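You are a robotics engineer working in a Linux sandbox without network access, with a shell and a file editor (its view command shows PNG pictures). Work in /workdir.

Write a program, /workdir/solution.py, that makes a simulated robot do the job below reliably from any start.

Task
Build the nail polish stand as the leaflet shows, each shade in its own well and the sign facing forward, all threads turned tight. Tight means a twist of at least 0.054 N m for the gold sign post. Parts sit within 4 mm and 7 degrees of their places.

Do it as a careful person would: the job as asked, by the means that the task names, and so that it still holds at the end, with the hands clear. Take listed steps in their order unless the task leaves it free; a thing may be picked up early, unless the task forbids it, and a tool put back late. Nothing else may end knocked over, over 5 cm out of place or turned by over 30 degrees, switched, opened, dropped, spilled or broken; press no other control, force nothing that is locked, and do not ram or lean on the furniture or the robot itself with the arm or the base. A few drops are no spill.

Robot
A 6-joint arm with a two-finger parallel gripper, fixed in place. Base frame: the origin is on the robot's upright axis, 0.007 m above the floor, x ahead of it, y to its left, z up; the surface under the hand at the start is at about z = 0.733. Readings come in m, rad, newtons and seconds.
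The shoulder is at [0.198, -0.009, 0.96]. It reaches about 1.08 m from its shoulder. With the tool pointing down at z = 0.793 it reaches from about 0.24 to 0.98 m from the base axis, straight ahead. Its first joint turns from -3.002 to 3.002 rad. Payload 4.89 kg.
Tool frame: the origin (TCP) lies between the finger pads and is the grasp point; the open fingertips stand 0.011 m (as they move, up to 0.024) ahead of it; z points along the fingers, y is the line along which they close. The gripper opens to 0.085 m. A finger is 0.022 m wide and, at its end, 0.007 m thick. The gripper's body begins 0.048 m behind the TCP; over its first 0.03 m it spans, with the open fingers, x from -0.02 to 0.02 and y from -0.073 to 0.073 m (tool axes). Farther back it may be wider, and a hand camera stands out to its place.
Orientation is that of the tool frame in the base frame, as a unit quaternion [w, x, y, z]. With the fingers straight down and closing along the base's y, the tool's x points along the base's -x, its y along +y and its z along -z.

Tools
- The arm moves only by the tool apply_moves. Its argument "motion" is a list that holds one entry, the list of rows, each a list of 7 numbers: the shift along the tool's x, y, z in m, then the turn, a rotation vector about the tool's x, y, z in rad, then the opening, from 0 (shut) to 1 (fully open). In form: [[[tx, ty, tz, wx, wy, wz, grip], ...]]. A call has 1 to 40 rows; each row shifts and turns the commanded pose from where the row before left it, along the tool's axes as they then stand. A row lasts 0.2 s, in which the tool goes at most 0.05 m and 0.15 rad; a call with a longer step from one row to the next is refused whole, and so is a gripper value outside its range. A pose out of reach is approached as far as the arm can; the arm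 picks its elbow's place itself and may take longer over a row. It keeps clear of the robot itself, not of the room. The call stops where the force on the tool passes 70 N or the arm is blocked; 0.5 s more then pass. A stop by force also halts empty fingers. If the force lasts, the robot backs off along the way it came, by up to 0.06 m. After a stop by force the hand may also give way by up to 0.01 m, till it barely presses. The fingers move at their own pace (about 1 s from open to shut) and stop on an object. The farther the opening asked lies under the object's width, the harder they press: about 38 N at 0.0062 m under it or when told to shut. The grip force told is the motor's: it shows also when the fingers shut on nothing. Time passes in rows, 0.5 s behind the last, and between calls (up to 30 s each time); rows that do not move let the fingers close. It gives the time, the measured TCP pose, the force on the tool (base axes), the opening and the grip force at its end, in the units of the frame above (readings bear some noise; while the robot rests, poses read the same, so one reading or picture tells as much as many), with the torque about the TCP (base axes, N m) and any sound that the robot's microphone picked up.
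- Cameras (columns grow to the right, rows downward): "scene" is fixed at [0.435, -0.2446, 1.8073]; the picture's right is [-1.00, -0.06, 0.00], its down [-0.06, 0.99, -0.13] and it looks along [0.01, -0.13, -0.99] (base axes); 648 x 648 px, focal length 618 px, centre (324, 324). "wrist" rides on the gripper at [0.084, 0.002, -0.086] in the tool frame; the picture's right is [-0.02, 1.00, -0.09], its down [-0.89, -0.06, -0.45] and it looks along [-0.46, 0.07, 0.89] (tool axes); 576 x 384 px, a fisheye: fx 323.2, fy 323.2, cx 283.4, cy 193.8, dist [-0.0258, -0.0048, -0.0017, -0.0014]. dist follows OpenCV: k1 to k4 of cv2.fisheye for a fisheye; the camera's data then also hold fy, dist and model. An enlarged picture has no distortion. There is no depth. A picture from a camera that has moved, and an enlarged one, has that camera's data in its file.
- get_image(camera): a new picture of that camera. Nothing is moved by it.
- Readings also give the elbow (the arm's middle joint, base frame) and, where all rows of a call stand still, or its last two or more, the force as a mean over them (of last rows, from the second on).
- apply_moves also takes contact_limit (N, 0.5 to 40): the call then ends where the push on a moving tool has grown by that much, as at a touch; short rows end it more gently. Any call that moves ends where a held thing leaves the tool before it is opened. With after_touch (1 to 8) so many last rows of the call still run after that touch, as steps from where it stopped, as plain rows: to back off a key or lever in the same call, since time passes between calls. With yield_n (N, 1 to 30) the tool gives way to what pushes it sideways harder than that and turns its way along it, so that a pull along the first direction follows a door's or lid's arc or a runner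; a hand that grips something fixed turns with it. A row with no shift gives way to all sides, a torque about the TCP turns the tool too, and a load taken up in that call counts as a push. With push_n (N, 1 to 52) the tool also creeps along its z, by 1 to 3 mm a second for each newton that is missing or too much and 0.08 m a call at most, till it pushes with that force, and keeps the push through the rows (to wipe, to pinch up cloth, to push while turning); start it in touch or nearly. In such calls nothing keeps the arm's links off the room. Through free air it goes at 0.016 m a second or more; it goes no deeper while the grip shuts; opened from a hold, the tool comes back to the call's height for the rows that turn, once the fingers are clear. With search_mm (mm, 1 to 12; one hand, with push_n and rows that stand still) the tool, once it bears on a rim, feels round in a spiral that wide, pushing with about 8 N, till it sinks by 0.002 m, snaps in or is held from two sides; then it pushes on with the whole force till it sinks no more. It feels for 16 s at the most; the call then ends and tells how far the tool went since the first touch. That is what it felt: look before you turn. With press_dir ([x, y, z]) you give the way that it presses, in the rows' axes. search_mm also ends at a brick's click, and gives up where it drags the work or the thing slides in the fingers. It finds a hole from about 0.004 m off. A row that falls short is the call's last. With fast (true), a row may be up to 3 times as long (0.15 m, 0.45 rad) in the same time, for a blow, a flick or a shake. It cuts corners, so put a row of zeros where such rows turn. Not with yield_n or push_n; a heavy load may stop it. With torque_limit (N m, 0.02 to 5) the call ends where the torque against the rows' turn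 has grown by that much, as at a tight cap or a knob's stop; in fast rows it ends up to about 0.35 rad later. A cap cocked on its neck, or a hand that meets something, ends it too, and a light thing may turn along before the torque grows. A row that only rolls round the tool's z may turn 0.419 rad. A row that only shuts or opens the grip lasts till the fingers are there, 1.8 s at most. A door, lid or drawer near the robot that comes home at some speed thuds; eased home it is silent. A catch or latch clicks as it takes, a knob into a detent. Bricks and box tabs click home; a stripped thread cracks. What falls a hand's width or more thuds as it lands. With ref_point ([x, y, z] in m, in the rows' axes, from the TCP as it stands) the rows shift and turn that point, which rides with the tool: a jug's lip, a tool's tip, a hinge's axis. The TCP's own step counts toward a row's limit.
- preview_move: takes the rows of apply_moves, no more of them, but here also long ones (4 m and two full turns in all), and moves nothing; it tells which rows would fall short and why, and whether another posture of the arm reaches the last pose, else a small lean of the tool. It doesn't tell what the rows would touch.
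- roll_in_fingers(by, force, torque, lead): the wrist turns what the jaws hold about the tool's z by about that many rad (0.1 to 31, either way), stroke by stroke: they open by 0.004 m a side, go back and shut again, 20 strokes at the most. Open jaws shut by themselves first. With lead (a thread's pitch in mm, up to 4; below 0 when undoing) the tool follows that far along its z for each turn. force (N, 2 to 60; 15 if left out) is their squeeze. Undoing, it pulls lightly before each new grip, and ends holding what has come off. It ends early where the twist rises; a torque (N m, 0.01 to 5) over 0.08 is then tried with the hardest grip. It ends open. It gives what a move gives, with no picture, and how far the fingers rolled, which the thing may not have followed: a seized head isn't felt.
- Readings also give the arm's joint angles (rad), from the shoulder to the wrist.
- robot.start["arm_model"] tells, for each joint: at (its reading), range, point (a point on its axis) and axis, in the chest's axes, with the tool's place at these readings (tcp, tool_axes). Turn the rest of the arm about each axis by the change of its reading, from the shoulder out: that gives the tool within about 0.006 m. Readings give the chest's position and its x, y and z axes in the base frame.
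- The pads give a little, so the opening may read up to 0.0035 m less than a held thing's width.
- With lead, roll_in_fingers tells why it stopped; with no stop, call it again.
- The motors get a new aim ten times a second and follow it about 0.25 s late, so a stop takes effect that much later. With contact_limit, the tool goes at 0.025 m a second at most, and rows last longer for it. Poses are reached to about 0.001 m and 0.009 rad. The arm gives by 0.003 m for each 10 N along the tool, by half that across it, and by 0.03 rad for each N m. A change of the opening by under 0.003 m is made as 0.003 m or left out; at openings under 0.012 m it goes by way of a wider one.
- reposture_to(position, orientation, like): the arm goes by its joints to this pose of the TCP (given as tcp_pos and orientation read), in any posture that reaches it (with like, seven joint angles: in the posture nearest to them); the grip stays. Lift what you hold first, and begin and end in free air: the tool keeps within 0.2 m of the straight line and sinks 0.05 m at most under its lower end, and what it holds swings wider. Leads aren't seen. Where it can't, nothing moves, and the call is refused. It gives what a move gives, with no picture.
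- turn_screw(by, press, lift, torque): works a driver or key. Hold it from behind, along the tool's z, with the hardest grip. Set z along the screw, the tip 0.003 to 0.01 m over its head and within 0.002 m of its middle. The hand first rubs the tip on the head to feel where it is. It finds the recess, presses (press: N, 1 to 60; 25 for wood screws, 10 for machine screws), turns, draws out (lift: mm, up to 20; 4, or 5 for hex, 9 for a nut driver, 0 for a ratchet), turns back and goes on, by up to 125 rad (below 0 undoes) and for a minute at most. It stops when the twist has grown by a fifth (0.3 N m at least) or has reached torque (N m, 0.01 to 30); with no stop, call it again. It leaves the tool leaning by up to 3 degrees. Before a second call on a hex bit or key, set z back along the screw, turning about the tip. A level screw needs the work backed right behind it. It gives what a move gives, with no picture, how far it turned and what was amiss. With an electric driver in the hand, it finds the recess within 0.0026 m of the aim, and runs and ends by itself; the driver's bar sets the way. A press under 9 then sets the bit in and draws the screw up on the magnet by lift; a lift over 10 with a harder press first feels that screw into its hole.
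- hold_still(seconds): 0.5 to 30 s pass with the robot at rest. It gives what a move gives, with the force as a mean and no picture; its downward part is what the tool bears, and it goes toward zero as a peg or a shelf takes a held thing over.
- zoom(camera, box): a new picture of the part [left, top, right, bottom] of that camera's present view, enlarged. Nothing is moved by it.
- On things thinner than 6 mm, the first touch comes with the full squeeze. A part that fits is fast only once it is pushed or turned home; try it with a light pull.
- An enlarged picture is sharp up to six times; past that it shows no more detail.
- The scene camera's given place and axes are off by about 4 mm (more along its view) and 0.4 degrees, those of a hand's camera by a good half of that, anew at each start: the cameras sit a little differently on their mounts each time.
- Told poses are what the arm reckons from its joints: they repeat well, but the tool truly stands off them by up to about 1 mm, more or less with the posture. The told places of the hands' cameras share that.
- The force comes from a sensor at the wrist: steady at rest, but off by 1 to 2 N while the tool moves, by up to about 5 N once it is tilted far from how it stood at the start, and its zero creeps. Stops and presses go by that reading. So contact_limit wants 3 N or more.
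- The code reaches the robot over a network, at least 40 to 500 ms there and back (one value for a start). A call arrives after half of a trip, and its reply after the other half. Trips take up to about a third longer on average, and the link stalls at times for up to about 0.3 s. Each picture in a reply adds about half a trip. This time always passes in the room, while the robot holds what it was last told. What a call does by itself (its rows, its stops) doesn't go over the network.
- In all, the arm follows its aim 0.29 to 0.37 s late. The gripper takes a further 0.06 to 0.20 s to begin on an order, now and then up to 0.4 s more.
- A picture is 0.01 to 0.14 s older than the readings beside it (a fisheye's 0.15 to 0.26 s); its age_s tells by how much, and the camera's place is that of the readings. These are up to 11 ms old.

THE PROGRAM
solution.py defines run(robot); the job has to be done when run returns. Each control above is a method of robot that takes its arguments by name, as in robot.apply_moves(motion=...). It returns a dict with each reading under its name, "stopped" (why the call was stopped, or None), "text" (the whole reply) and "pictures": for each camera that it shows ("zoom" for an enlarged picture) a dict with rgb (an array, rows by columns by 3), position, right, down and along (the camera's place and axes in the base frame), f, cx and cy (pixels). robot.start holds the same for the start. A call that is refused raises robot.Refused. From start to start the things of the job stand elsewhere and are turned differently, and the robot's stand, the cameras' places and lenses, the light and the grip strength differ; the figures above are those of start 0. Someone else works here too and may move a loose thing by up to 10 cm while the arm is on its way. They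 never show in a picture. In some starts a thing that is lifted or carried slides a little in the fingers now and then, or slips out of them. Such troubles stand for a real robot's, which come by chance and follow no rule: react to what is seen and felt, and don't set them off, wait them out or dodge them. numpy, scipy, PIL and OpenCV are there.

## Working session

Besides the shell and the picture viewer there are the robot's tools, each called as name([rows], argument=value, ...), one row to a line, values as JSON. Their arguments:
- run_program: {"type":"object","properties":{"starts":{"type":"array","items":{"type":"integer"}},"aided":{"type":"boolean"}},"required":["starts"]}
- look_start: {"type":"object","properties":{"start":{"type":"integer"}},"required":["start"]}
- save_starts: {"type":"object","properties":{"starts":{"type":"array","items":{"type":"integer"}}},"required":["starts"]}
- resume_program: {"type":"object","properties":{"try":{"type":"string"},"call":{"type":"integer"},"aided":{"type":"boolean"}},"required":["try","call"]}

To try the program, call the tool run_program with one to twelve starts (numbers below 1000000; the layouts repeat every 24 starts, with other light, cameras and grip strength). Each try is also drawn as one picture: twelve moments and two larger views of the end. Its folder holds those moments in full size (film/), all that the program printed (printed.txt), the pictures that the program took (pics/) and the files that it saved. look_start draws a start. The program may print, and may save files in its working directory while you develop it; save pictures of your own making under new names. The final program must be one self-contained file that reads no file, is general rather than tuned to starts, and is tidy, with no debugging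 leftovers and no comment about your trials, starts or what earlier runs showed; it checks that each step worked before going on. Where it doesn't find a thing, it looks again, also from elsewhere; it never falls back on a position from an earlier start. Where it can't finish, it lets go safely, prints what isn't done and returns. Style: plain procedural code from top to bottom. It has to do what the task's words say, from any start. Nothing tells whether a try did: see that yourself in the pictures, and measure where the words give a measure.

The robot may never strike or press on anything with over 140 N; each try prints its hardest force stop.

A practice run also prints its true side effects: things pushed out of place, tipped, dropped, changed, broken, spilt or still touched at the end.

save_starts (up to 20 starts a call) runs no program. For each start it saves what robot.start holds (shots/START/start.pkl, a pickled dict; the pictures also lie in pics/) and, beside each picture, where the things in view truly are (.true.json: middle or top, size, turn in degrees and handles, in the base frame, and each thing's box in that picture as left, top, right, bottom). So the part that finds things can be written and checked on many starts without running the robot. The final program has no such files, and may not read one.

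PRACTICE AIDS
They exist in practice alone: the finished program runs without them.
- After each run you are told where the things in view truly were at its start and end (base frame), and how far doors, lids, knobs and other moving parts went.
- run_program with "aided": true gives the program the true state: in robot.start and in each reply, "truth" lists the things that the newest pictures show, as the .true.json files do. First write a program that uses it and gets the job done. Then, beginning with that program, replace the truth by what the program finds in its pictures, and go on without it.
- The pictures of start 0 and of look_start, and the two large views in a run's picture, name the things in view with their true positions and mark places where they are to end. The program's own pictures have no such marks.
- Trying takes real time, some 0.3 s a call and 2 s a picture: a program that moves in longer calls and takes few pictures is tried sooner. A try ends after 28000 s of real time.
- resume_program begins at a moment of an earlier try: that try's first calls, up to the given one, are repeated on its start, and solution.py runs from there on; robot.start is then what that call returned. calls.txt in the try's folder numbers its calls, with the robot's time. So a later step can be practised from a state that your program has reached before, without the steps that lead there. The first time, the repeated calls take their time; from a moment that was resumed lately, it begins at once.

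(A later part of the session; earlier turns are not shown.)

run_program(starts=[61,85])

```text
start 61: the program ran to its end; ended at 1491 s after 537 calls; force stops 0; side effects: none; picture: runs/035_start61/film.png
truly, at the start (base frame, m): pink stepped side middle [0.135, -0.569, 0.805], turned -95.0 degrees; pink stepped side middle [0.13, -0.622, 0.805], turned -95.0 degrees; cream bottle rail middle [0.117, -0.376, 0.765], turned -4.0 degrees; cream bottle rail middle [0.097, -0.452, 0.765], turned -3.0 degrees; cream bottle rail middle [0.095, -0.502, 0.765], turned -3.0 degrees; red nail polish middle [0.681, -0.398, 0.79], turned 143.0 degrees; orange nail polish middle [0.576, -0.494, 0.79], turned -170.0 degrees; yellow nail polish middle [0.245, -0.38, 0.79], turned 108.0 degrees; pink nail polish middle [0.319, -0.366, 0.79], turned 72.0 degrees; green nail polish middle [0.52, -0.429, 0.79], turned -71.0 degrees; teal nail polish middle [0.592, -0.414, 0.79], turned 161.0 degrees; blue nail polish middle [0.733, -0.469, 0.778], turned 100.0 degrees; purple nail polish middle [0.464, -0.395, 0.79], turned 4.0 degrees; white nail polish middle [0.433, -0.353, 0.778], turned -46.0 degrees; grey nail polish middle [0.698, -0.653, 0.79], turned -31.0 degrees; brown nail polish middle [0.694, -0.572, 0.79], turned 172.0 degrees
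truly, at the end (base frame, m): pink stepped side middle [0.439, -0.541, 0.808], turned 176.0 degrees; pink stepped side middle [0.258, -0.529, 0.808], turned 176.0 degrees; cream bottle rail middle [0.351, -0.492, 0.791], turned -4.0 degrees; cream bottle rail middle [0.348, -0.535, 0.82], turned -4.0 degrees; cream bottle rail middle [0.346, -0.577, 0.85], turned -4.0 degrees; red nail polish middle [0.413, -0.497, 0.82], turned 140.0 degrees; orange nail polish middle [0.372, -0.494, 0.82], turned -175.0 degrees; yellow nail polish middle [0.332, -0.491, 0.82], turned 107.0 degrees; pink nail polish middle [0.291, -0.488, 0.82], turned 73.0 degrees; green nail polish middle [0.409, -0.539, 0.85], turned -79.0 degrees; teal nail polish middle [0.368, -0.537, 0.85], turned 163.0 degrees; blue nail polish middle [0.328, -0.534, 0.85], turned 103.0 degrees; purple nail polish middle [0.287, -0.532, 0.85], turned 2.0 degrees; white nail polish middle [0.406, -0.582, 0.879], turned -44.0 degrees; grey nail polish middle [0.366, -0.578, 0.879], turned -33.0 degrees; brown nail polish middle [0.325, -0.576, 0.879], turned 178.0 degrees
The stand is built.

start 85: the program ran to its end; ended at 1333 s after 540 calls; force stops 0; side effects: none; picture: runs/035_start85/film.png
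truly, at the start (base frame, m): pink stepped side middle [0.135, -0.569, 0.805], turned -95.0 degrees; pink stepped side middle [0.13, -0.622, 0.805], turned -95.0 degrees; cream bottle rail middle [0.117, -0.376, 0.765], turned -4.0 degrees; cream bottle rail middle [0.097, -0.452, 0.765], turned -3.0 degrees; cream bottle rail middle [0.095, -0.502, 0.765], turned -3.0 degrees; red nail polish middle [0.681, -0.398, 0.79], turned 143.0 degrees; orange nail polish middle [0.576, -0.494, 0.79], turned -170.0 degrees; yellow nail polish middle [0.245, -0.38, 0.79], turned 108.0 degrees; pink nail polish middle [0.319, -0.366, 0.79], turned 72.0 degrees; green nail polish middle [0.52, -0.429, 0.79], turned -71.0 degrees; teal nail polish middle [0.592, -0.414, 0.79], turned 161.0 degrees; blue nail polish middle [0.733, -0.469, 0.778], turned 100.0 degrees; purple nail polish middle [0.464, -0.395, 0.79], turned 4.0 degrees; white nail polish middle [0.433, -0.353, 0.778], turned -46.0 degrees; grey nail polish middle [0.698, -0.653, 0.79], turned -31.0 degrees; brown nail polish middle [0.694, -0.572, 0.79], turned 172.0 degrees
truly, at the end (base frame, m): pink stepped side middle [0.444, -0.559, 0.808], turned 170.0 degrees; pink stepped side middle [0.264, -0.528, 0.808], turned 170.0 degrees; cream bottle rail middle [0.362, -0.502, 0.791], turned -10.0 degrees; cream bottle rail middle [0.354, -0.544, 0.82], turned -10.0 degrees; cream bottle rail middle [0.347, -0.586, 0.85], turned -10.0 degrees; red nail polish middle [0.422, -0.513, 0.82], turned 136.0 degrees; orange nail polish middle [0.382, -0.505, 0.82], turned -173.0 degrees; yellow nail polish middle [0.342, -0.498, 0.82], turned 103.0 degrees; pink nail polish middle [0.302, -0.491, 0.82], turned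 69.0 degrees; green nail polish middle [0.415, -0.554, 0.85], turned -80.0 degrees; teal nail polish middle [0.375, -0.547, 0.85], turned 155.0 degrees; blue nail polish middle [0.334, -0.54, 0.85], turned 95.0 degrees; purple nail polish middle [0.294, -0.533, 0.85], turned 0.0 degrees; white nail polish middle [0.407, -0.596, 0.879], turned -51.0 degrees; grey nail polish middle [0.367, -0.589, 0.879], turned -28.0 degrees; brown nail polish middle [0.327, -0.582, 0.879], turned 170.0 degrees
The stand is built.
```

```bash
cd /workdir && python3 sm.py 61 85 | cut -c1-200; for s in 61 85; do echo == $s; grep -A14 "STEP.*push" runs/035_start$s/log.txt | cut -c1-170; done; grep -E "twist|roll_in" runs/035_start85/log.txt | cut -c1-260
```

```text
===== /workdir/runs/035_start61
   rail 3 [0.89, 0.84, 0.84];   post 2 [0.9, 0.87, 0.46, 0.4];   side 2 [0.81, 0.81];   bottle 12 [0.86, 0.83, 0.83, 0.81, 0.82, 0.81, 0.8, 0.81, 0.78, 0.78, 0.75, 0.7, 0.42, 0.42];   sign 1 [0.77]
[93 251s] apgrip_width: 0.0128|the tool went since the first touch: [0.0044, 0.0, -0.007]|stopped in row 2: it sank and bears again, or is held from two sides <left post
[108 389s] stand 108 0.86 [-2.82 -0.19 0.01 -0. 0. 17.4 ] <left post
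[126 427s] agrip_width: 0.0128|the tool went since the first touch: [-0.003, -0.002, -0.007]|stopped in row 2: it sank and bears again, or is held from two sides <right post
[128 439s] REGRASP [ -18.4 -0.11 141.5 -1846.5 2397.9 -131. ] <right post
[132 448s] glance post 132 0.94 [ 2.74 1.09 0. -0. -0. 1.7 ] <right post
[147 579s] stand 147 0.91 [ 1.47 2.2 -0.05 -0. -0. 1.5 ] <right post
[189 684s] touched [ 0.12 -0.12 -10.81 -4.1 -1.9 -2. ] [0.2, 1.0, 1.9] <front rail
[191 689s] FIND AGAIN rail [ 241.1 -152.5 -15.2] <front rail
   rail 1 [0.88]
[202 720s] found rail 0.88 [ 269.7 -144. -14.8] [ 0.0881 -0.3824 0.7646] [ 0. -0. 1.] <front rail
[202 720s] STEP front rail 1 [ 269.7 -144. -14.8] fit cost 0.18 total 0.44 spare 0.016 [ 0. -0. 1.] 
[222 776s] STEP middle rail 0 [255.2 -25.2 -14.9] push cost 0.00 total 10.87 spare 0.000 [ 0. -0. 1.] 
[227 804s] worked [0.8, 0.3, -0.5] None [-0.0839 0.0037 0. ] <middle rail
[229 809s] FIND AGAIN rail [339.9 -22.7 -15.6] <middle rail
[240 841s] STEP middle rail 1 [256.5 -75.3 -14.8] fit cost 0.91 total 1.37 spare 0.016 [-0. 0. 1.] 
[252 869s] hold 252 0.96 [ 1.41 -0.02 0.73 -0.3 -73.5 -1.6 ] 0.0372 <middle rail
[525 1456s] glance sign 525 0.9 [-0.28 0.7 0.83 73. 5.3 0.9 ] <sign
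[535 1486s] glance side 527 0.68 [ 0.43 -2.98 -1.2 -12. -0.3 -8.4 ] <sign
[536 1486s] glance sign 527 0.91 [-0.38 0.06 1.35 61.9 -1. 0.8 ] <sign
R17.9 R4.04 0.15 0.01 R18.3 R3.94 0.29 0.01 | glance 0.68/0.90; hold 0.72/0.85; stand 0.76/0.91; gap post 2.90/3.20; gap side -0.20/-0.05; gap rail -0.55/-0.25; gap bottle -0.70/-0.10; gap sign 0.50/0
===== /workdir/runs/035_start85
   rail 3 [0.91, 0.87, 0.85];   post 2 [0.9, 0.89, 0.43, 0.41];   side 2 [0.84, 0.83, 0.31];   bottle 12 [0.86, 0.86, 0.85, 0.85, 0.84, 0.83, 0.83, 0.83, 0.81, 0.8, 0.79, 0.78, 0.41, 0.34];   sign 1 [
[84 210s] apheard: thud|stopped in row 32: the held thing left the tool <left post
[84 218s] FLY stopped in row 32: the held thing left the tool [ 0.13 0.08 -3.85 0.3 0. 2.4 ] [ 0.3972 -0.6146 0.9714] <left post
[86 223s] FIND AGAIN post [-55.7 67.7 59.1] <left post
[96 248s] STEP left post 1 [-55.8 68. 3.6] fit cost 0.02 total 0.02 spare 0.016 [-0. -0. 1.] 
[106 267s] stand 106 0.86 [-0.62 2.03 -0. -0. -0. -2.5 ] <left post
[141 433s] REGRASP [ -20.35 -0.25 141.58 -2420.3 1843.3 -184.1 ] <right post
[160 570s] stand 160 0.93 [ -4.63 6.12 0.02 -0. -0. -66.5 ] <right post
[223 698s] STEP middle rail 0 [262.1 -5.7 -14.6] push cost 0.00 total 10.86 spare 0.000 [-0. -0. 1.] 
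[228 721s] worked [0.5, -0.1, 0.2] None [-0.0839 0.0037 0. ] <middle rail
[230 726s] FIND AGAIN rail [345.6 5. -15.2] <middle rail
[241 755s] STEP middle rail 1 [268.4 -55.6 -14.6] fit cost 0.90 total 1.39 spare 0.016 [-0. -0. 1.] 
[529 1302s] glance sign 529 0.88 [-0.16 0.23 0.23 40.5 8.7 1. ] <sign
[539 1328s] glance sign 531 0.92 [ 0.02 0.32 0.58 42.4 -0.1 0.4 ] <sign
R18.1 R3.94 0.27 0.08 R18.3 R3.94 0.33 0.02 | glance 0.70/0.91; hold 0.73/0.86; stand 0.81/0.92; gap post 3.50/3.70; gap side 0.10/0.17; gap rail -0.70/0.00; gap bottle -1.10/-0.60; gap sign 0.05/0.05
== 61
[222 776s] STEP middle rail 0 [255.2 -25.2 -14.9] push cost 0.00 total 10.87 spare 0.000  [ 0. -0.  1.]
[224 791s]   glance rail 224 0.96 [-0.23  0.08  0.   -0.   -0.   -0.1 ]
[226 797s]   glance rail 226 0.95 [ 0.19  0.06  0.   -0.   -0.   -0.5 ]
[227 804s]   worked [0.8, 0.3, -0.5] None [-0.0839  0.0037  0.    ]
[229 809s] FIND AGAIN rail [339.9 -22.7 -15.6]
[240 841s]   below [0.92, 0.92]
[240 841s] STEP middle rail 1 [256.5 -75.3 -14.8] fit cost 0.91 total 1.37 spare 0.016  [-0.  0.  1.]
[242 847s]   glance rail 242 0.97 [ 0.1  -0.01 -0.    0.   -0.   -0.1 ]
[244 853s]   glance rail 244 0.97 [-0.08  0.03  0.   -0.    0.    0.1 ]
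[245 856s]   shut 0.0372 0.03688480668634005 [0.2, 0.7, -0.4]
[247 860s]   hold 247 0.96 [ 0.13 -0.43  0.12  0.8   0.    2.  ] 0.0372
[247 860s]   level 0.073 0 11
[249 866s]   hold 249 0.96 [ 0.04  0.03  0.06 -0.4  -0.   -0.5 ] 0.0372
[250 866s]   stand 250 0.89 [0.46 0.31 0.23 0.   0.   0.6 ]
[252 869s]   hold 252 0.96 [  1.41  -0.02   0.73  -0.3  -73.5   -1.6 ] 0.0372
== 85
[223 698s] STEP middle rail 0 [262.1  -5.7 -14.6] push cost 0.00 total 10.86 spare 0.000  [-0. -0.  1.]
[225 709s]   glance rail 225 0.95 [-0.1 -0.2 -0.  -0.   0.   0. ]
[227 715s]   glance rail 227 0.95 [-0.2  0.1 -0.  -0.   0.   0. ]
[228 721s]   worked [0.5, -0.1, 0.2] None [-0.0839  0.0037  0.    ]
[230 726s] FIND AGAIN rail [345.6   5.  -15.2]
[241 755s]   below [0.94, 0.94]
[241 755s] STEP middle rail 1 [268.4 -55.6 -14.6] fit cost 0.90 total 1.39 spare 0.016  [-0. -0.  1.]
[243 761s]   glance rail 243 0.97 [-0.14 -0.03  0.   -0.   -0.   -0.  ]
[245 766s]   glance rail 245 0.97 [-0.    0.11  0.   -0.   -0.    0.3 ]
[246 768s]   shut 0.0371 0.03689811915604789 [0.2, 0.2, 0.3]
[248 772s]   hold 248 0.96 [ 0.14 -0.54 -0.08  1.5  -0.    3.3 ] 0.0371
[248 772s]   level 0.073 0 12
[250 777s]   hold 250 0.96 [ 0.01  0.03  0.    0.4  -0.   -0.3 ] 0.0371
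[251 777s]   stand 251 0.9 [-0.58  0.21  0.16  0.   -0.   -2.8 ]
[253 780s]   hold 253 0.96 [-0.   0.  -0.   0.5 -0.  -0.1] 0.0371
[113 275s] roll_in_fingers {'by': 25, 'force': 4, 'torque': 0.025, 'lead': 0.8} wrist_force: [0.5, 0.4, 0.1]|mean force: [0.58, 0.17, 0.01]|ft_torque: [-0.05, 0.08, 0.0]|grip_width: 0.0194|fingers rolled: 18.151|strokes: 7
[114 341s] roll_in_fingers {'by': 25, 'force': 4, 'torque': 0.025, 'lead': 0.8} wrist_force: [0.4, -0.3, 0.6]|mean force: [0.39, -0.18, 0.31]|ft_torque: [0.04, 0.07, 0.0]|grip_width: 0.0194|fingers rolled: 3.944|strokes: 4|stopped: the twist at the wrist rose 
[117 386s]     twist 0.0864 0.2712928152067651 True [0.09, 0.07, 0.0, -0.2, 1.3, 6.8] [-0.05, -0.01, -0.06]
[121 396s]     twist 0.12419999999999999 0.08335562187572348 True [0.09, 0.08, 0.07, -0.2, 1.7, 8.3] [0.01, 0.04, -0.04]
[148 447s] roll_in_fingers {'by': 25, 'force': 4, 'torque': 0.025, 'lead': 0.8} wrist_force: [0.6, -0.1, 0.0]|mean force: [0.69, 0.06, 0.08]|ft_torque: [0.02, 0.09, 0.0]|grip_width: 0.0194|fingers rolled: 18.326|strokes: 7
[149 511s] roll_in_fingers {'by': 25, 'force': 4, 'torque': 0.025, 'lead': 0.8} wrist_force: [0.6, -0.1, -0.1]|mean force: [0.6, 0.07, -0.11]|ft_torque: [0.02, 0.1, 0.01]|grip_width: 0.0194|fingers rolled: 3.944|strokes: 4|stopped: the twist at the wrist rose 
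[152 555s]     twist 0.0864 0.3285472052729233 True [0.12, 0.11, 0.04, 0.3, 1.6, 8.6] [-0.03, 0.13, -0.07]
[156 563s]     twist 0.12419999999999999 0.01611629581924611 True [0.12, 0.12, 0.01, 0.5, 1.8, 8.6] [0.02, 0.13, 0.03]
```

View /workdir/runs/035_start85/film.png

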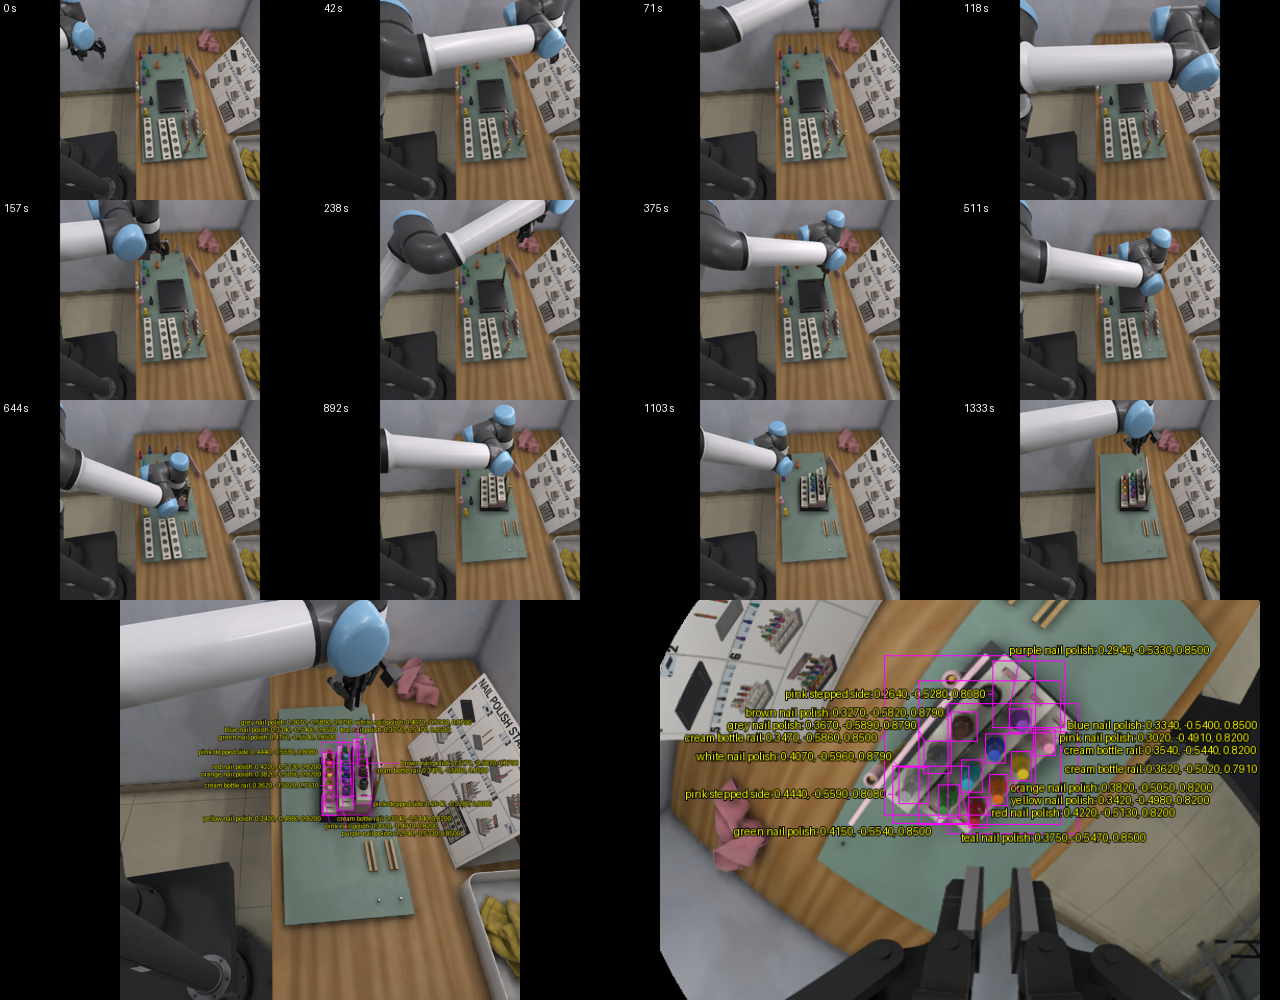

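```bash
cd /workdir && rm -rf src_v7 && cp -r src src_v7 && cat src/30_camera.py src/45_fit.py src/50_find.py
```

```text
# ------------------------------------------------------------------- cameras

def told_pose(picture):
    axes = np.column_stack([picture["right"], picture["down"], picture["along"]])
    return pose(picture["position"], Rotation.from_matrix(axes).as_matrix())


def learn_mount(picture):
    """Average the hand camera's told place on the tool over all pictures."""
    ARM["mounts"].append(inverse(ARM["tool"]) @ told_pose(picture))
    mean = np.median(ARM["mounts"], axis=0)
    ARM["mount"] = pose(mean[:3, 3], Rotation.from_matrix(mean[:3, :3]).as_matrix())


def make_view(picture):
    """A picture with what is needed to project into it."""
    return dict(pose=told_pose(picture), f=picture["f"], rgb=np.asarray(picture["rgb"], np.float32),
                centre=np.array([picture["cx"], picture["cy"]]) - 0.5)


def project(view, points):
    """Pixels of base frame points, and whether they lie in the picture."""
    local = (np.asarray(points, float) - view["pose"][:3, 3]) @ view["pose"][:3, :3]
    pixels = view["f"] * local[..., :2] / np.maximum(local[..., 2:], 1e-3) + view["centre"]
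    size = np.array(view["rgb"].shape[1::-1])
    return pixels, (local[..., 2] > 0.02) & np.all((pixels > 2) & (pixels < size - 3), axis=-1)


def rays_through(view, pixels):
    return np.column_stack([(pixels - view["centre"]) / view["f"], np.ones(len(pixels))]) @ view["pose"][:3, :3].T


def sample(image, pixels):
    """Image values at pixels of any array shape."""
    flat = np.clip(pixels, -9, 9999).reshape(-1, 2).astype(np.float32)
    padded = np.zeros((len(flat) // 1024 * 1024 + 1024, 2), np.float32)
    padded[:len(flat)] = flat
    values = cv2.remap(image, padded.reshape(-1, 1024, 2), None, cv2.INTER_LINEAR,
                       borderMode=cv2.BORDER_REPLICATE)
    return values.reshape(len(padded), -1)[:len(flat)].reshape(pixels.shape[:-1] + image.shape[2:])


def camera_on(tool):
    return tool @ ARM["mount"] @ ARM["lens"]


def shoot_window(middle, half):
    """Enlarged hand picture of a square window, given as tangents off the camera's axis."""
    lens = ARM["fisheye"]
    centre = np.array([lens["cx"], lens["cy"]])
    size = np.array(lens["rgb"].shape[1::-1])
    half = max(half, size[0] / lens["f"] / 12)
    ticks = np.linspace(-half, half, 9)
    grid = np.stack(np.meshgrid(ticks, ticks), axis=-1) + middle
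    angle = np.arctan(np.linalg.norm(grid, axis=-1, keepdims=True))
    bent = angle * (1 + sum(k * angle ** (2 * i + 2) for i, k in enumerate(lens["dist"])))
    pixels = centre + lens["f"] * bent * unit(grid)
    low = np.clip([pixels[:, 0, 0].max(), pixels[0, :, 1].max()], 0, size - 30)
    high = np.clip([pixels[:, -1, 0].min(), pixels[-1, :, 1].min()], low + 30, size)
    box = [int(round(value)) for value in (*low, *high)]
    picture = ARM["robot"].zoom(camera="wrist", box=box)["pictures"]["zoom"]
    learn_mount(picture)
    told = told_pose(picture)
    tool = told @ inverse(ARM["mount"])
    return dict(make_view(picture), told=told, pose=told @ ARM["lens"], tool=tool,
                hand=placed(gripper_solids(ARM["width"]), tool))


def shoot(points, margin=0.01):
    """Enlarged hand picture that holds these points."""
    local = carry(inverse(camera_on(ARM["tool"])), np.reshape(points, (-1, 3)))
    depth = np.maximum(local[:, 2:], 0.03)
    low = np.clip(((local[:, :2] - margin) / depth).min(axis=0), -1.2, 1.2)
    high = np.clip(((local[:, :2] + margin) / depth).max(axis=0), -1.2, 1.2)
    return shoot_window((low + high) / 2, (high - low).max() / 2)


def viewpoint(target, yaw, pitch, distance):
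    """Tool pose that puts a point this far from the camera, a little above its axis."""
    camera = camera_on(pose(axes=hand_axes(yaw, pitch)))
    return pose(target - carry(camera, unit([0, -0.2, 1]) * distance), hand_axes(yaw, pitch))


# ------------------------------------------------- fitting shapes to pictures

def facing_edges(part, eye):
    """Which samples of the part's outline and sharp creases face an eye, and which are outline."""
    edges = BENCH["edges"][part["kind"]]
    sight = unit(carry(inverse(part["pose"]), eye) - edges[:, 0])
    facing = np.einsum("nk,njk->nj", sight, edges[:, 2:])
    outline = (facing[:, 0] > 0) != (facing[:, 1] > 0)
    crease = (facing.min(axis=1) > 0.12) & ((edges[:, 2] * edges[:, 3]).sum(axis=1) < 0.1)
    chosen = np.flatnonzero((outline | crease) & (np.abs((sight * edges[:, 1]).sum(axis=1)) < 0.97))
    return chosen[~hidden(body_of(part), carry(part["pose"], edges[chosen, 0]), eye, -0.6 * MM)], outline


def visible_edges(part, view, others=None):
    """The part's edge samples that a view can show, with their pixels and directions."""
    edges, frame, eye = BENCH["edges"][part["kind"]], part["pose"], view["pose"][:3, 3]
    chosen, outline = facing_edges(part, eye)
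    points = carry(frame, edges[chosen, 0])
    pixels, seen = project(view, points)
    if others is not None:
        seen &= ~hidden(others, points + 2 * MM * unit(eye - points), eye, 0.5 * MM)
    seen &= ~hidden(view["hand"], points, eye, MM)
    edges, points, pixels = edges[chosen[seen]], points[seen], pixels[seen]
    along = unit(project(view, points + MM * edges[:, 1] @ frame[:3, :3].T)[0] - pixels)
    normal = along[:, ::-1] * [1, -1]
    outward = project(view, points + MM * (edges[:, 2] + edges[:, 3]) @ frame[:3, :3].T)[0] - pixels
    normal *= np.where((normal * outward).sum(axis=1) < 0, -1, 1)[:, None]
    return dict(view=view, local=edges[:, 0], pixels=pixels, along=along, normal=normal,
                outline=outline[chosen[seen]],
                metres=(points - eye) @ view["pose"][:3, 2] / view["f"])


def seek_edges(found, reach):
    """Add the three clearest picture edges across each sample, with their worth."""
    span = int(np.clip(reach / np.median(found["metres"]), 4, 70))
    ticks = np.arange(-span - 4, span + 5)
    spots = (found["pixels"][:, None, None] + found["normal"][:, None, None] * ticks[:, None, None]
             + found["along"][:, None, None] * np.array([-2.4, -1.2, 0, 1.2, 2.4])[:, None])
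    profile = sample(found["view"]["rgb"], spots).mean(axis=2)
    slope = np.linalg.norm(ndimage.gaussian_filter1d(profile, 0.8, axis=1, order=1), axis=-1)
    before, here, after = slope[:, 3:-5], slope[:, 4:-4], slope[:, 5:-3]
    contrast = here / (profile[:, 4:-4].mean(axis=-1) + 30)
    worth = np.where((here > before) & (here >= after), contrast ** 2 / (contrast ** 2 + 0.05 ** 2), 0)
    offset = ticks[4:-4] + 0.5 * (after - before) / np.maximum(2 * here - before - after, 1e-6)
    best = np.argsort(-worth * (1 - 0.3 * np.abs(ticks[4:-4]) / span), axis=1)[:, :3]
    found.update(offsets=np.take_along_axis(offset, best, 1), worth=np.take_along_axis(worth, best, 1))
    return found


def edge_errors(found, frame, spread, grow=1.0):
    """Per sample: its place, its distance from the likeliest edge, that one's gradient, a weight."""
    view, points = found["view"], carry(frame, found["local"] * grow)
    pixels = project(view, points)[0]
    moved = ((pixels - found["pixels"]) * found["normal"]).sum(axis=1)
    misses = (moved[:, None] - found["offsets"]) * found["metres"][:, None]
    spread = np.maximum(spread, 0.7 * found["metres"])[:, None]
    weights = found["worth"] / (1 + (misses / spread) ** 2) ** 2
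    pick = np.arange(len(points)), weights.argmax(axis=1)
    lean = ((pixels - view["centre"]) * found["normal"]).sum(axis=1) / view["f"]
    gradient = np.column_stack([found["normal"], -lean]) @ view["pose"][:3, :3].T
    return points, misses[pick], gradient, weights[pick]


def gather_edges(part, views, others, reach):
    middles = body_of(part)[0][:, :3, 3]
    found = [visible_edges(part, view, others) for view in views if project(view, middles)[1].any()]
    return [seek_edges(each, reach) for each in found if len(each["local"]) > 5]


def match(found, frame):
    """The share of samples that lie on a picture edge, in the directions where it is least."""
    faint = [dict(each, worth=each["worth"] / (0.09 + 0.91 * each["worth"])) for each in found]
    _, _, gradient, weights = joined([edge_errors(each, frame, 1.5 * MM) for each in faint])
    shares = eigvalsh(gradient.T * weights @ gradient, gradient.T @ gradient + 1e-6 * np.eye(3))
    return float(shares[:2].mean() * len(weights) / (len(weights) + 6))


def fit(part, views, freedom, reaches, others=None, about=None):
    """Move a part onto its edges in the views; returns how well they match, 0 to 1.

    freedom gives the likely error of its pose (three shifts, three turns) in the
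    frame about, which by default is level and at the part's origin."""
    about = pose(part["pose"][:3, 3]) if about is None else about
    first, change = inverse(about) @ part["pose"], np.zeros(6)
    stiffness = np.diag((MM / np.maximum(freedom, 1e-7)) ** 2)
    for reach in reaches:
        found = gather_edges(part, views, others, reach)
        if not found:
            return 0.0
        for spread in reach * np.array([0.8, 0.6, 0.45, 0.35, 0.3]):
            points, misses, gradient, weights = joined(
                [edge_errors(each, part["pose"], spread) for each in found])
            gradient = gradient @ about[:3, :3]
            arms = carry(inverse(about), points) - change[:3]
            slopes = np.hstack([gradient, np.cross(arms, gradient)])
            change -= np.linalg.solve(slopes.T * weights @ slopes + stiffness,
                                      slopes.T @ (weights * misses) + stiffness @ change)
            part["pose"] = about @ pose(change[:3], turn(change[3:])) @ first
    return match(found, part["pose"])


def settle(part, views, others, leans=1):
    """Fit a loose part, letting it lean only where the pictures clearly say so.

    leans is the number of first guesses at how it may lean. The glint along
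    a lying post looks like one of its edges, so both sides of it are tried."""
    part["pose"] = shifted(part["pose"], UP * max(0, table_height() - outline_of(part)[:, 2].min()))
    middle, first = pose(middle_of(part)), part["pose"]
    asides = (0, -0.5, 0.5, -1, 1) if part["kind"] == "post" and abs(first[2, 2]) < 0.75 else (0,)
    guesses = [dict(part, pose=first @ pose([aside * size("post_r"), 0, 0])) for aside in asides]
    for guess in guesses:
        guess["match"] = fit(guess, views, [0.01, 0.01, 0.002, 0, 0, 0.1], [0.008, 0.004, 0.0025], others, middle)
    part.update(max(guesses, key=lambda guess: guess["match"]))
    for lean in 0.1 * np.array([[0, 0], [1, 0], [-1, 0], [0, 1], [0, -1]])[:leans] @ first[:3, :2].T:
        if part["match"] < 0.8:
            leaning = dict(part, pose=middle @ pose(axes=turn(lean)) @ inverse(middle) @ first)
            leaning["match"] = fit(leaning, views, [0.01] * 3 + [0.1] * 3,
                                   [0.014, 0.01, 0.006, 0.004, 0.0025][2 * lean.any():], others, middle)
            if leaning["match"] > part["match"] + 0.08:
                part.update(leaning)
    if part["kind"] in ROUND and part["pose"][2, 2] < 0.75:
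        part["pose"] = part["pose"] @ level_pose([0, 0, 0], heading(part["pose"][2]) - np.pi / 2)
    return part["match"]


def fit_lens(parts, views, reaches):
    """Solve for the kit's size and the hand camera's true mounting along with the parts' places."""
    likely = [0.05] + [0.004] * 3 + [0.008] * 3 + [0.01, 0.01, 0.01, 0.1] * len(parts)
    stiffness = np.diag((MM / np.array(likely)) ** 2)
    for reach in reaches:
        found, grow = [gather_edges(part, views, bodies(parts, part), reach) for part in parts], 1.0
        for spread in reach * np.array([0.8, 0.6, 0.45, 0.35, 0.3]):
            known = np.r_[BENCH["scale"] * grow - 1, ARM["lens"][:3, 3],
                          turn_vector(ARM["lens"][:3, :3]), np.zeros(4 * len(parts))]
            matrix, pull = stiffness.copy(), stiffness @ known
            for index, part in enumerate(parts):
                columns = np.r_[0:7, 7 + 4 * index:11 + 4 * index]
                for each in found[index]:
                    points, misses, gradient, weights = edge_errors(each, part["pose"], spread, grow)
                    arms, camera = points - part["pose"][:3, 3], each["view"]["pose"]
                    local = gradient @ camera[:3, :3]
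                    slopes = np.column_stack([(arms * gradient).sum(axis=1), -local,
                                              -np.cross(carry(inverse(camera), points), local),
                                              gradient, np.cross(arms, gradient)[:, 2]])
                    matrix[np.ix_(columns, columns)] += slopes.T * weights @ slopes
                    pull[columns] += slopes.T @ (weights * misses)
            step = -np.linalg.solve(matrix, pull)
            grow *= 1 + step[0]
            ARM["lens"] = ARM["lens"] @ pose(step[1:4], turn(step[4:7]))
            for part, move in zip(parts, step[7:].reshape(-1, 4)):
                part["pose"] = pose(part["pose"][:3, 3] + move[:3], turn(UP * move[3]) @ part["pose"][:3, :3])
            for view in views:
                view["pose"] = view["told"] @ ARM["lens"]
        build_shapes(BENCH["scale"] * grow)

# ---------------------------------------------------------- finding the bench

def beyond(kind, local):
    """How far points in a flat part's frame lie outside its rim."""
    solid = BENCH["solids"][kind][0]
    return (np.abs(local[..., :2] - solid[:2]) - solid[3:5]).max(axis=-1)


def table_height():
    return BENCH["mat"][2, 3] - size("plate_h") - size("mat_h")


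def ground(points):
    """Height of the table, mat, plate or rail under points."""
    heights = np.full(len(points), table_height())
    for part in parts_of("mat", "plate", "rail"):
        over = (beyond(part["kind"], carry(inverse(part["pose"]), points)) < 0) & (part["pose"][2, 2] > 0.9)
        solid = BENCH["solids"][part["kind"]][0]
        heights[over] = np.maximum(heights[over], part["pose"][2, 3] + solid[2] + solid[5])
    return heights


def find_mat(views, level):
    """Rough pose of the base plate, from the green mat round it."""
    cell, reach = 0.008, 70
    xs, ys = np.arange(-0.7, 1.5, cell), np.arange(-1.4, 1.4, cell)
    grid = np.stack([*np.meshgrid(xs, ys), np.full((len(ys), len(xs)), level)], axis=-1)
    votes = np.zeros(grid.shape[:2], np.float32)
    for view in views:
        pixels, seen = project(view, grid)
        colour = sample(cv2.GaussianBlur(view["rgb"], (0, 0), 1.0), pixels) + 6
        green = np.log(colour[..., 1] / (0.75 * colour[..., 0] + 0.25 * colour[..., 2]))
        green[colour[..., 1] < 40] = 0
        split = np.percentile(green[seen], 98) - 0.12 if seen.any() else 0
        votes += seen * np.clip((green - split) / 0.06, -1, 1)
    ticks = np.arange(-reach, reach + 1) * cell
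    around = np.stack(np.meshgrid(ticks, ticks), axis=-1)
    best = (-np.inf, None)
    for yaw in np.radians(np.arange(0, 360, 3)):
        local = around @ turn(UP * yaw)[:2, :2]
        off_mat, on_plate = beyond("mat", local), beyond("plate", local) < 0
        pattern = np.where(on_plate, -1.5, np.where(off_mat < 0, 1.0, -0.7 * (off_mat < 0.05)))
        pattern = (pattern / np.abs(pattern).sum()).astype(np.float32)
        _, score, _, (column, row) = cv2.minMaxLoc(cv2.matchTemplate(votes, pattern, cv2.TM_CCORR))
        if score > best[0]:
            best = (score, level_pose(grid[row + reach, column + reach], yaw))
    return best[1]
```

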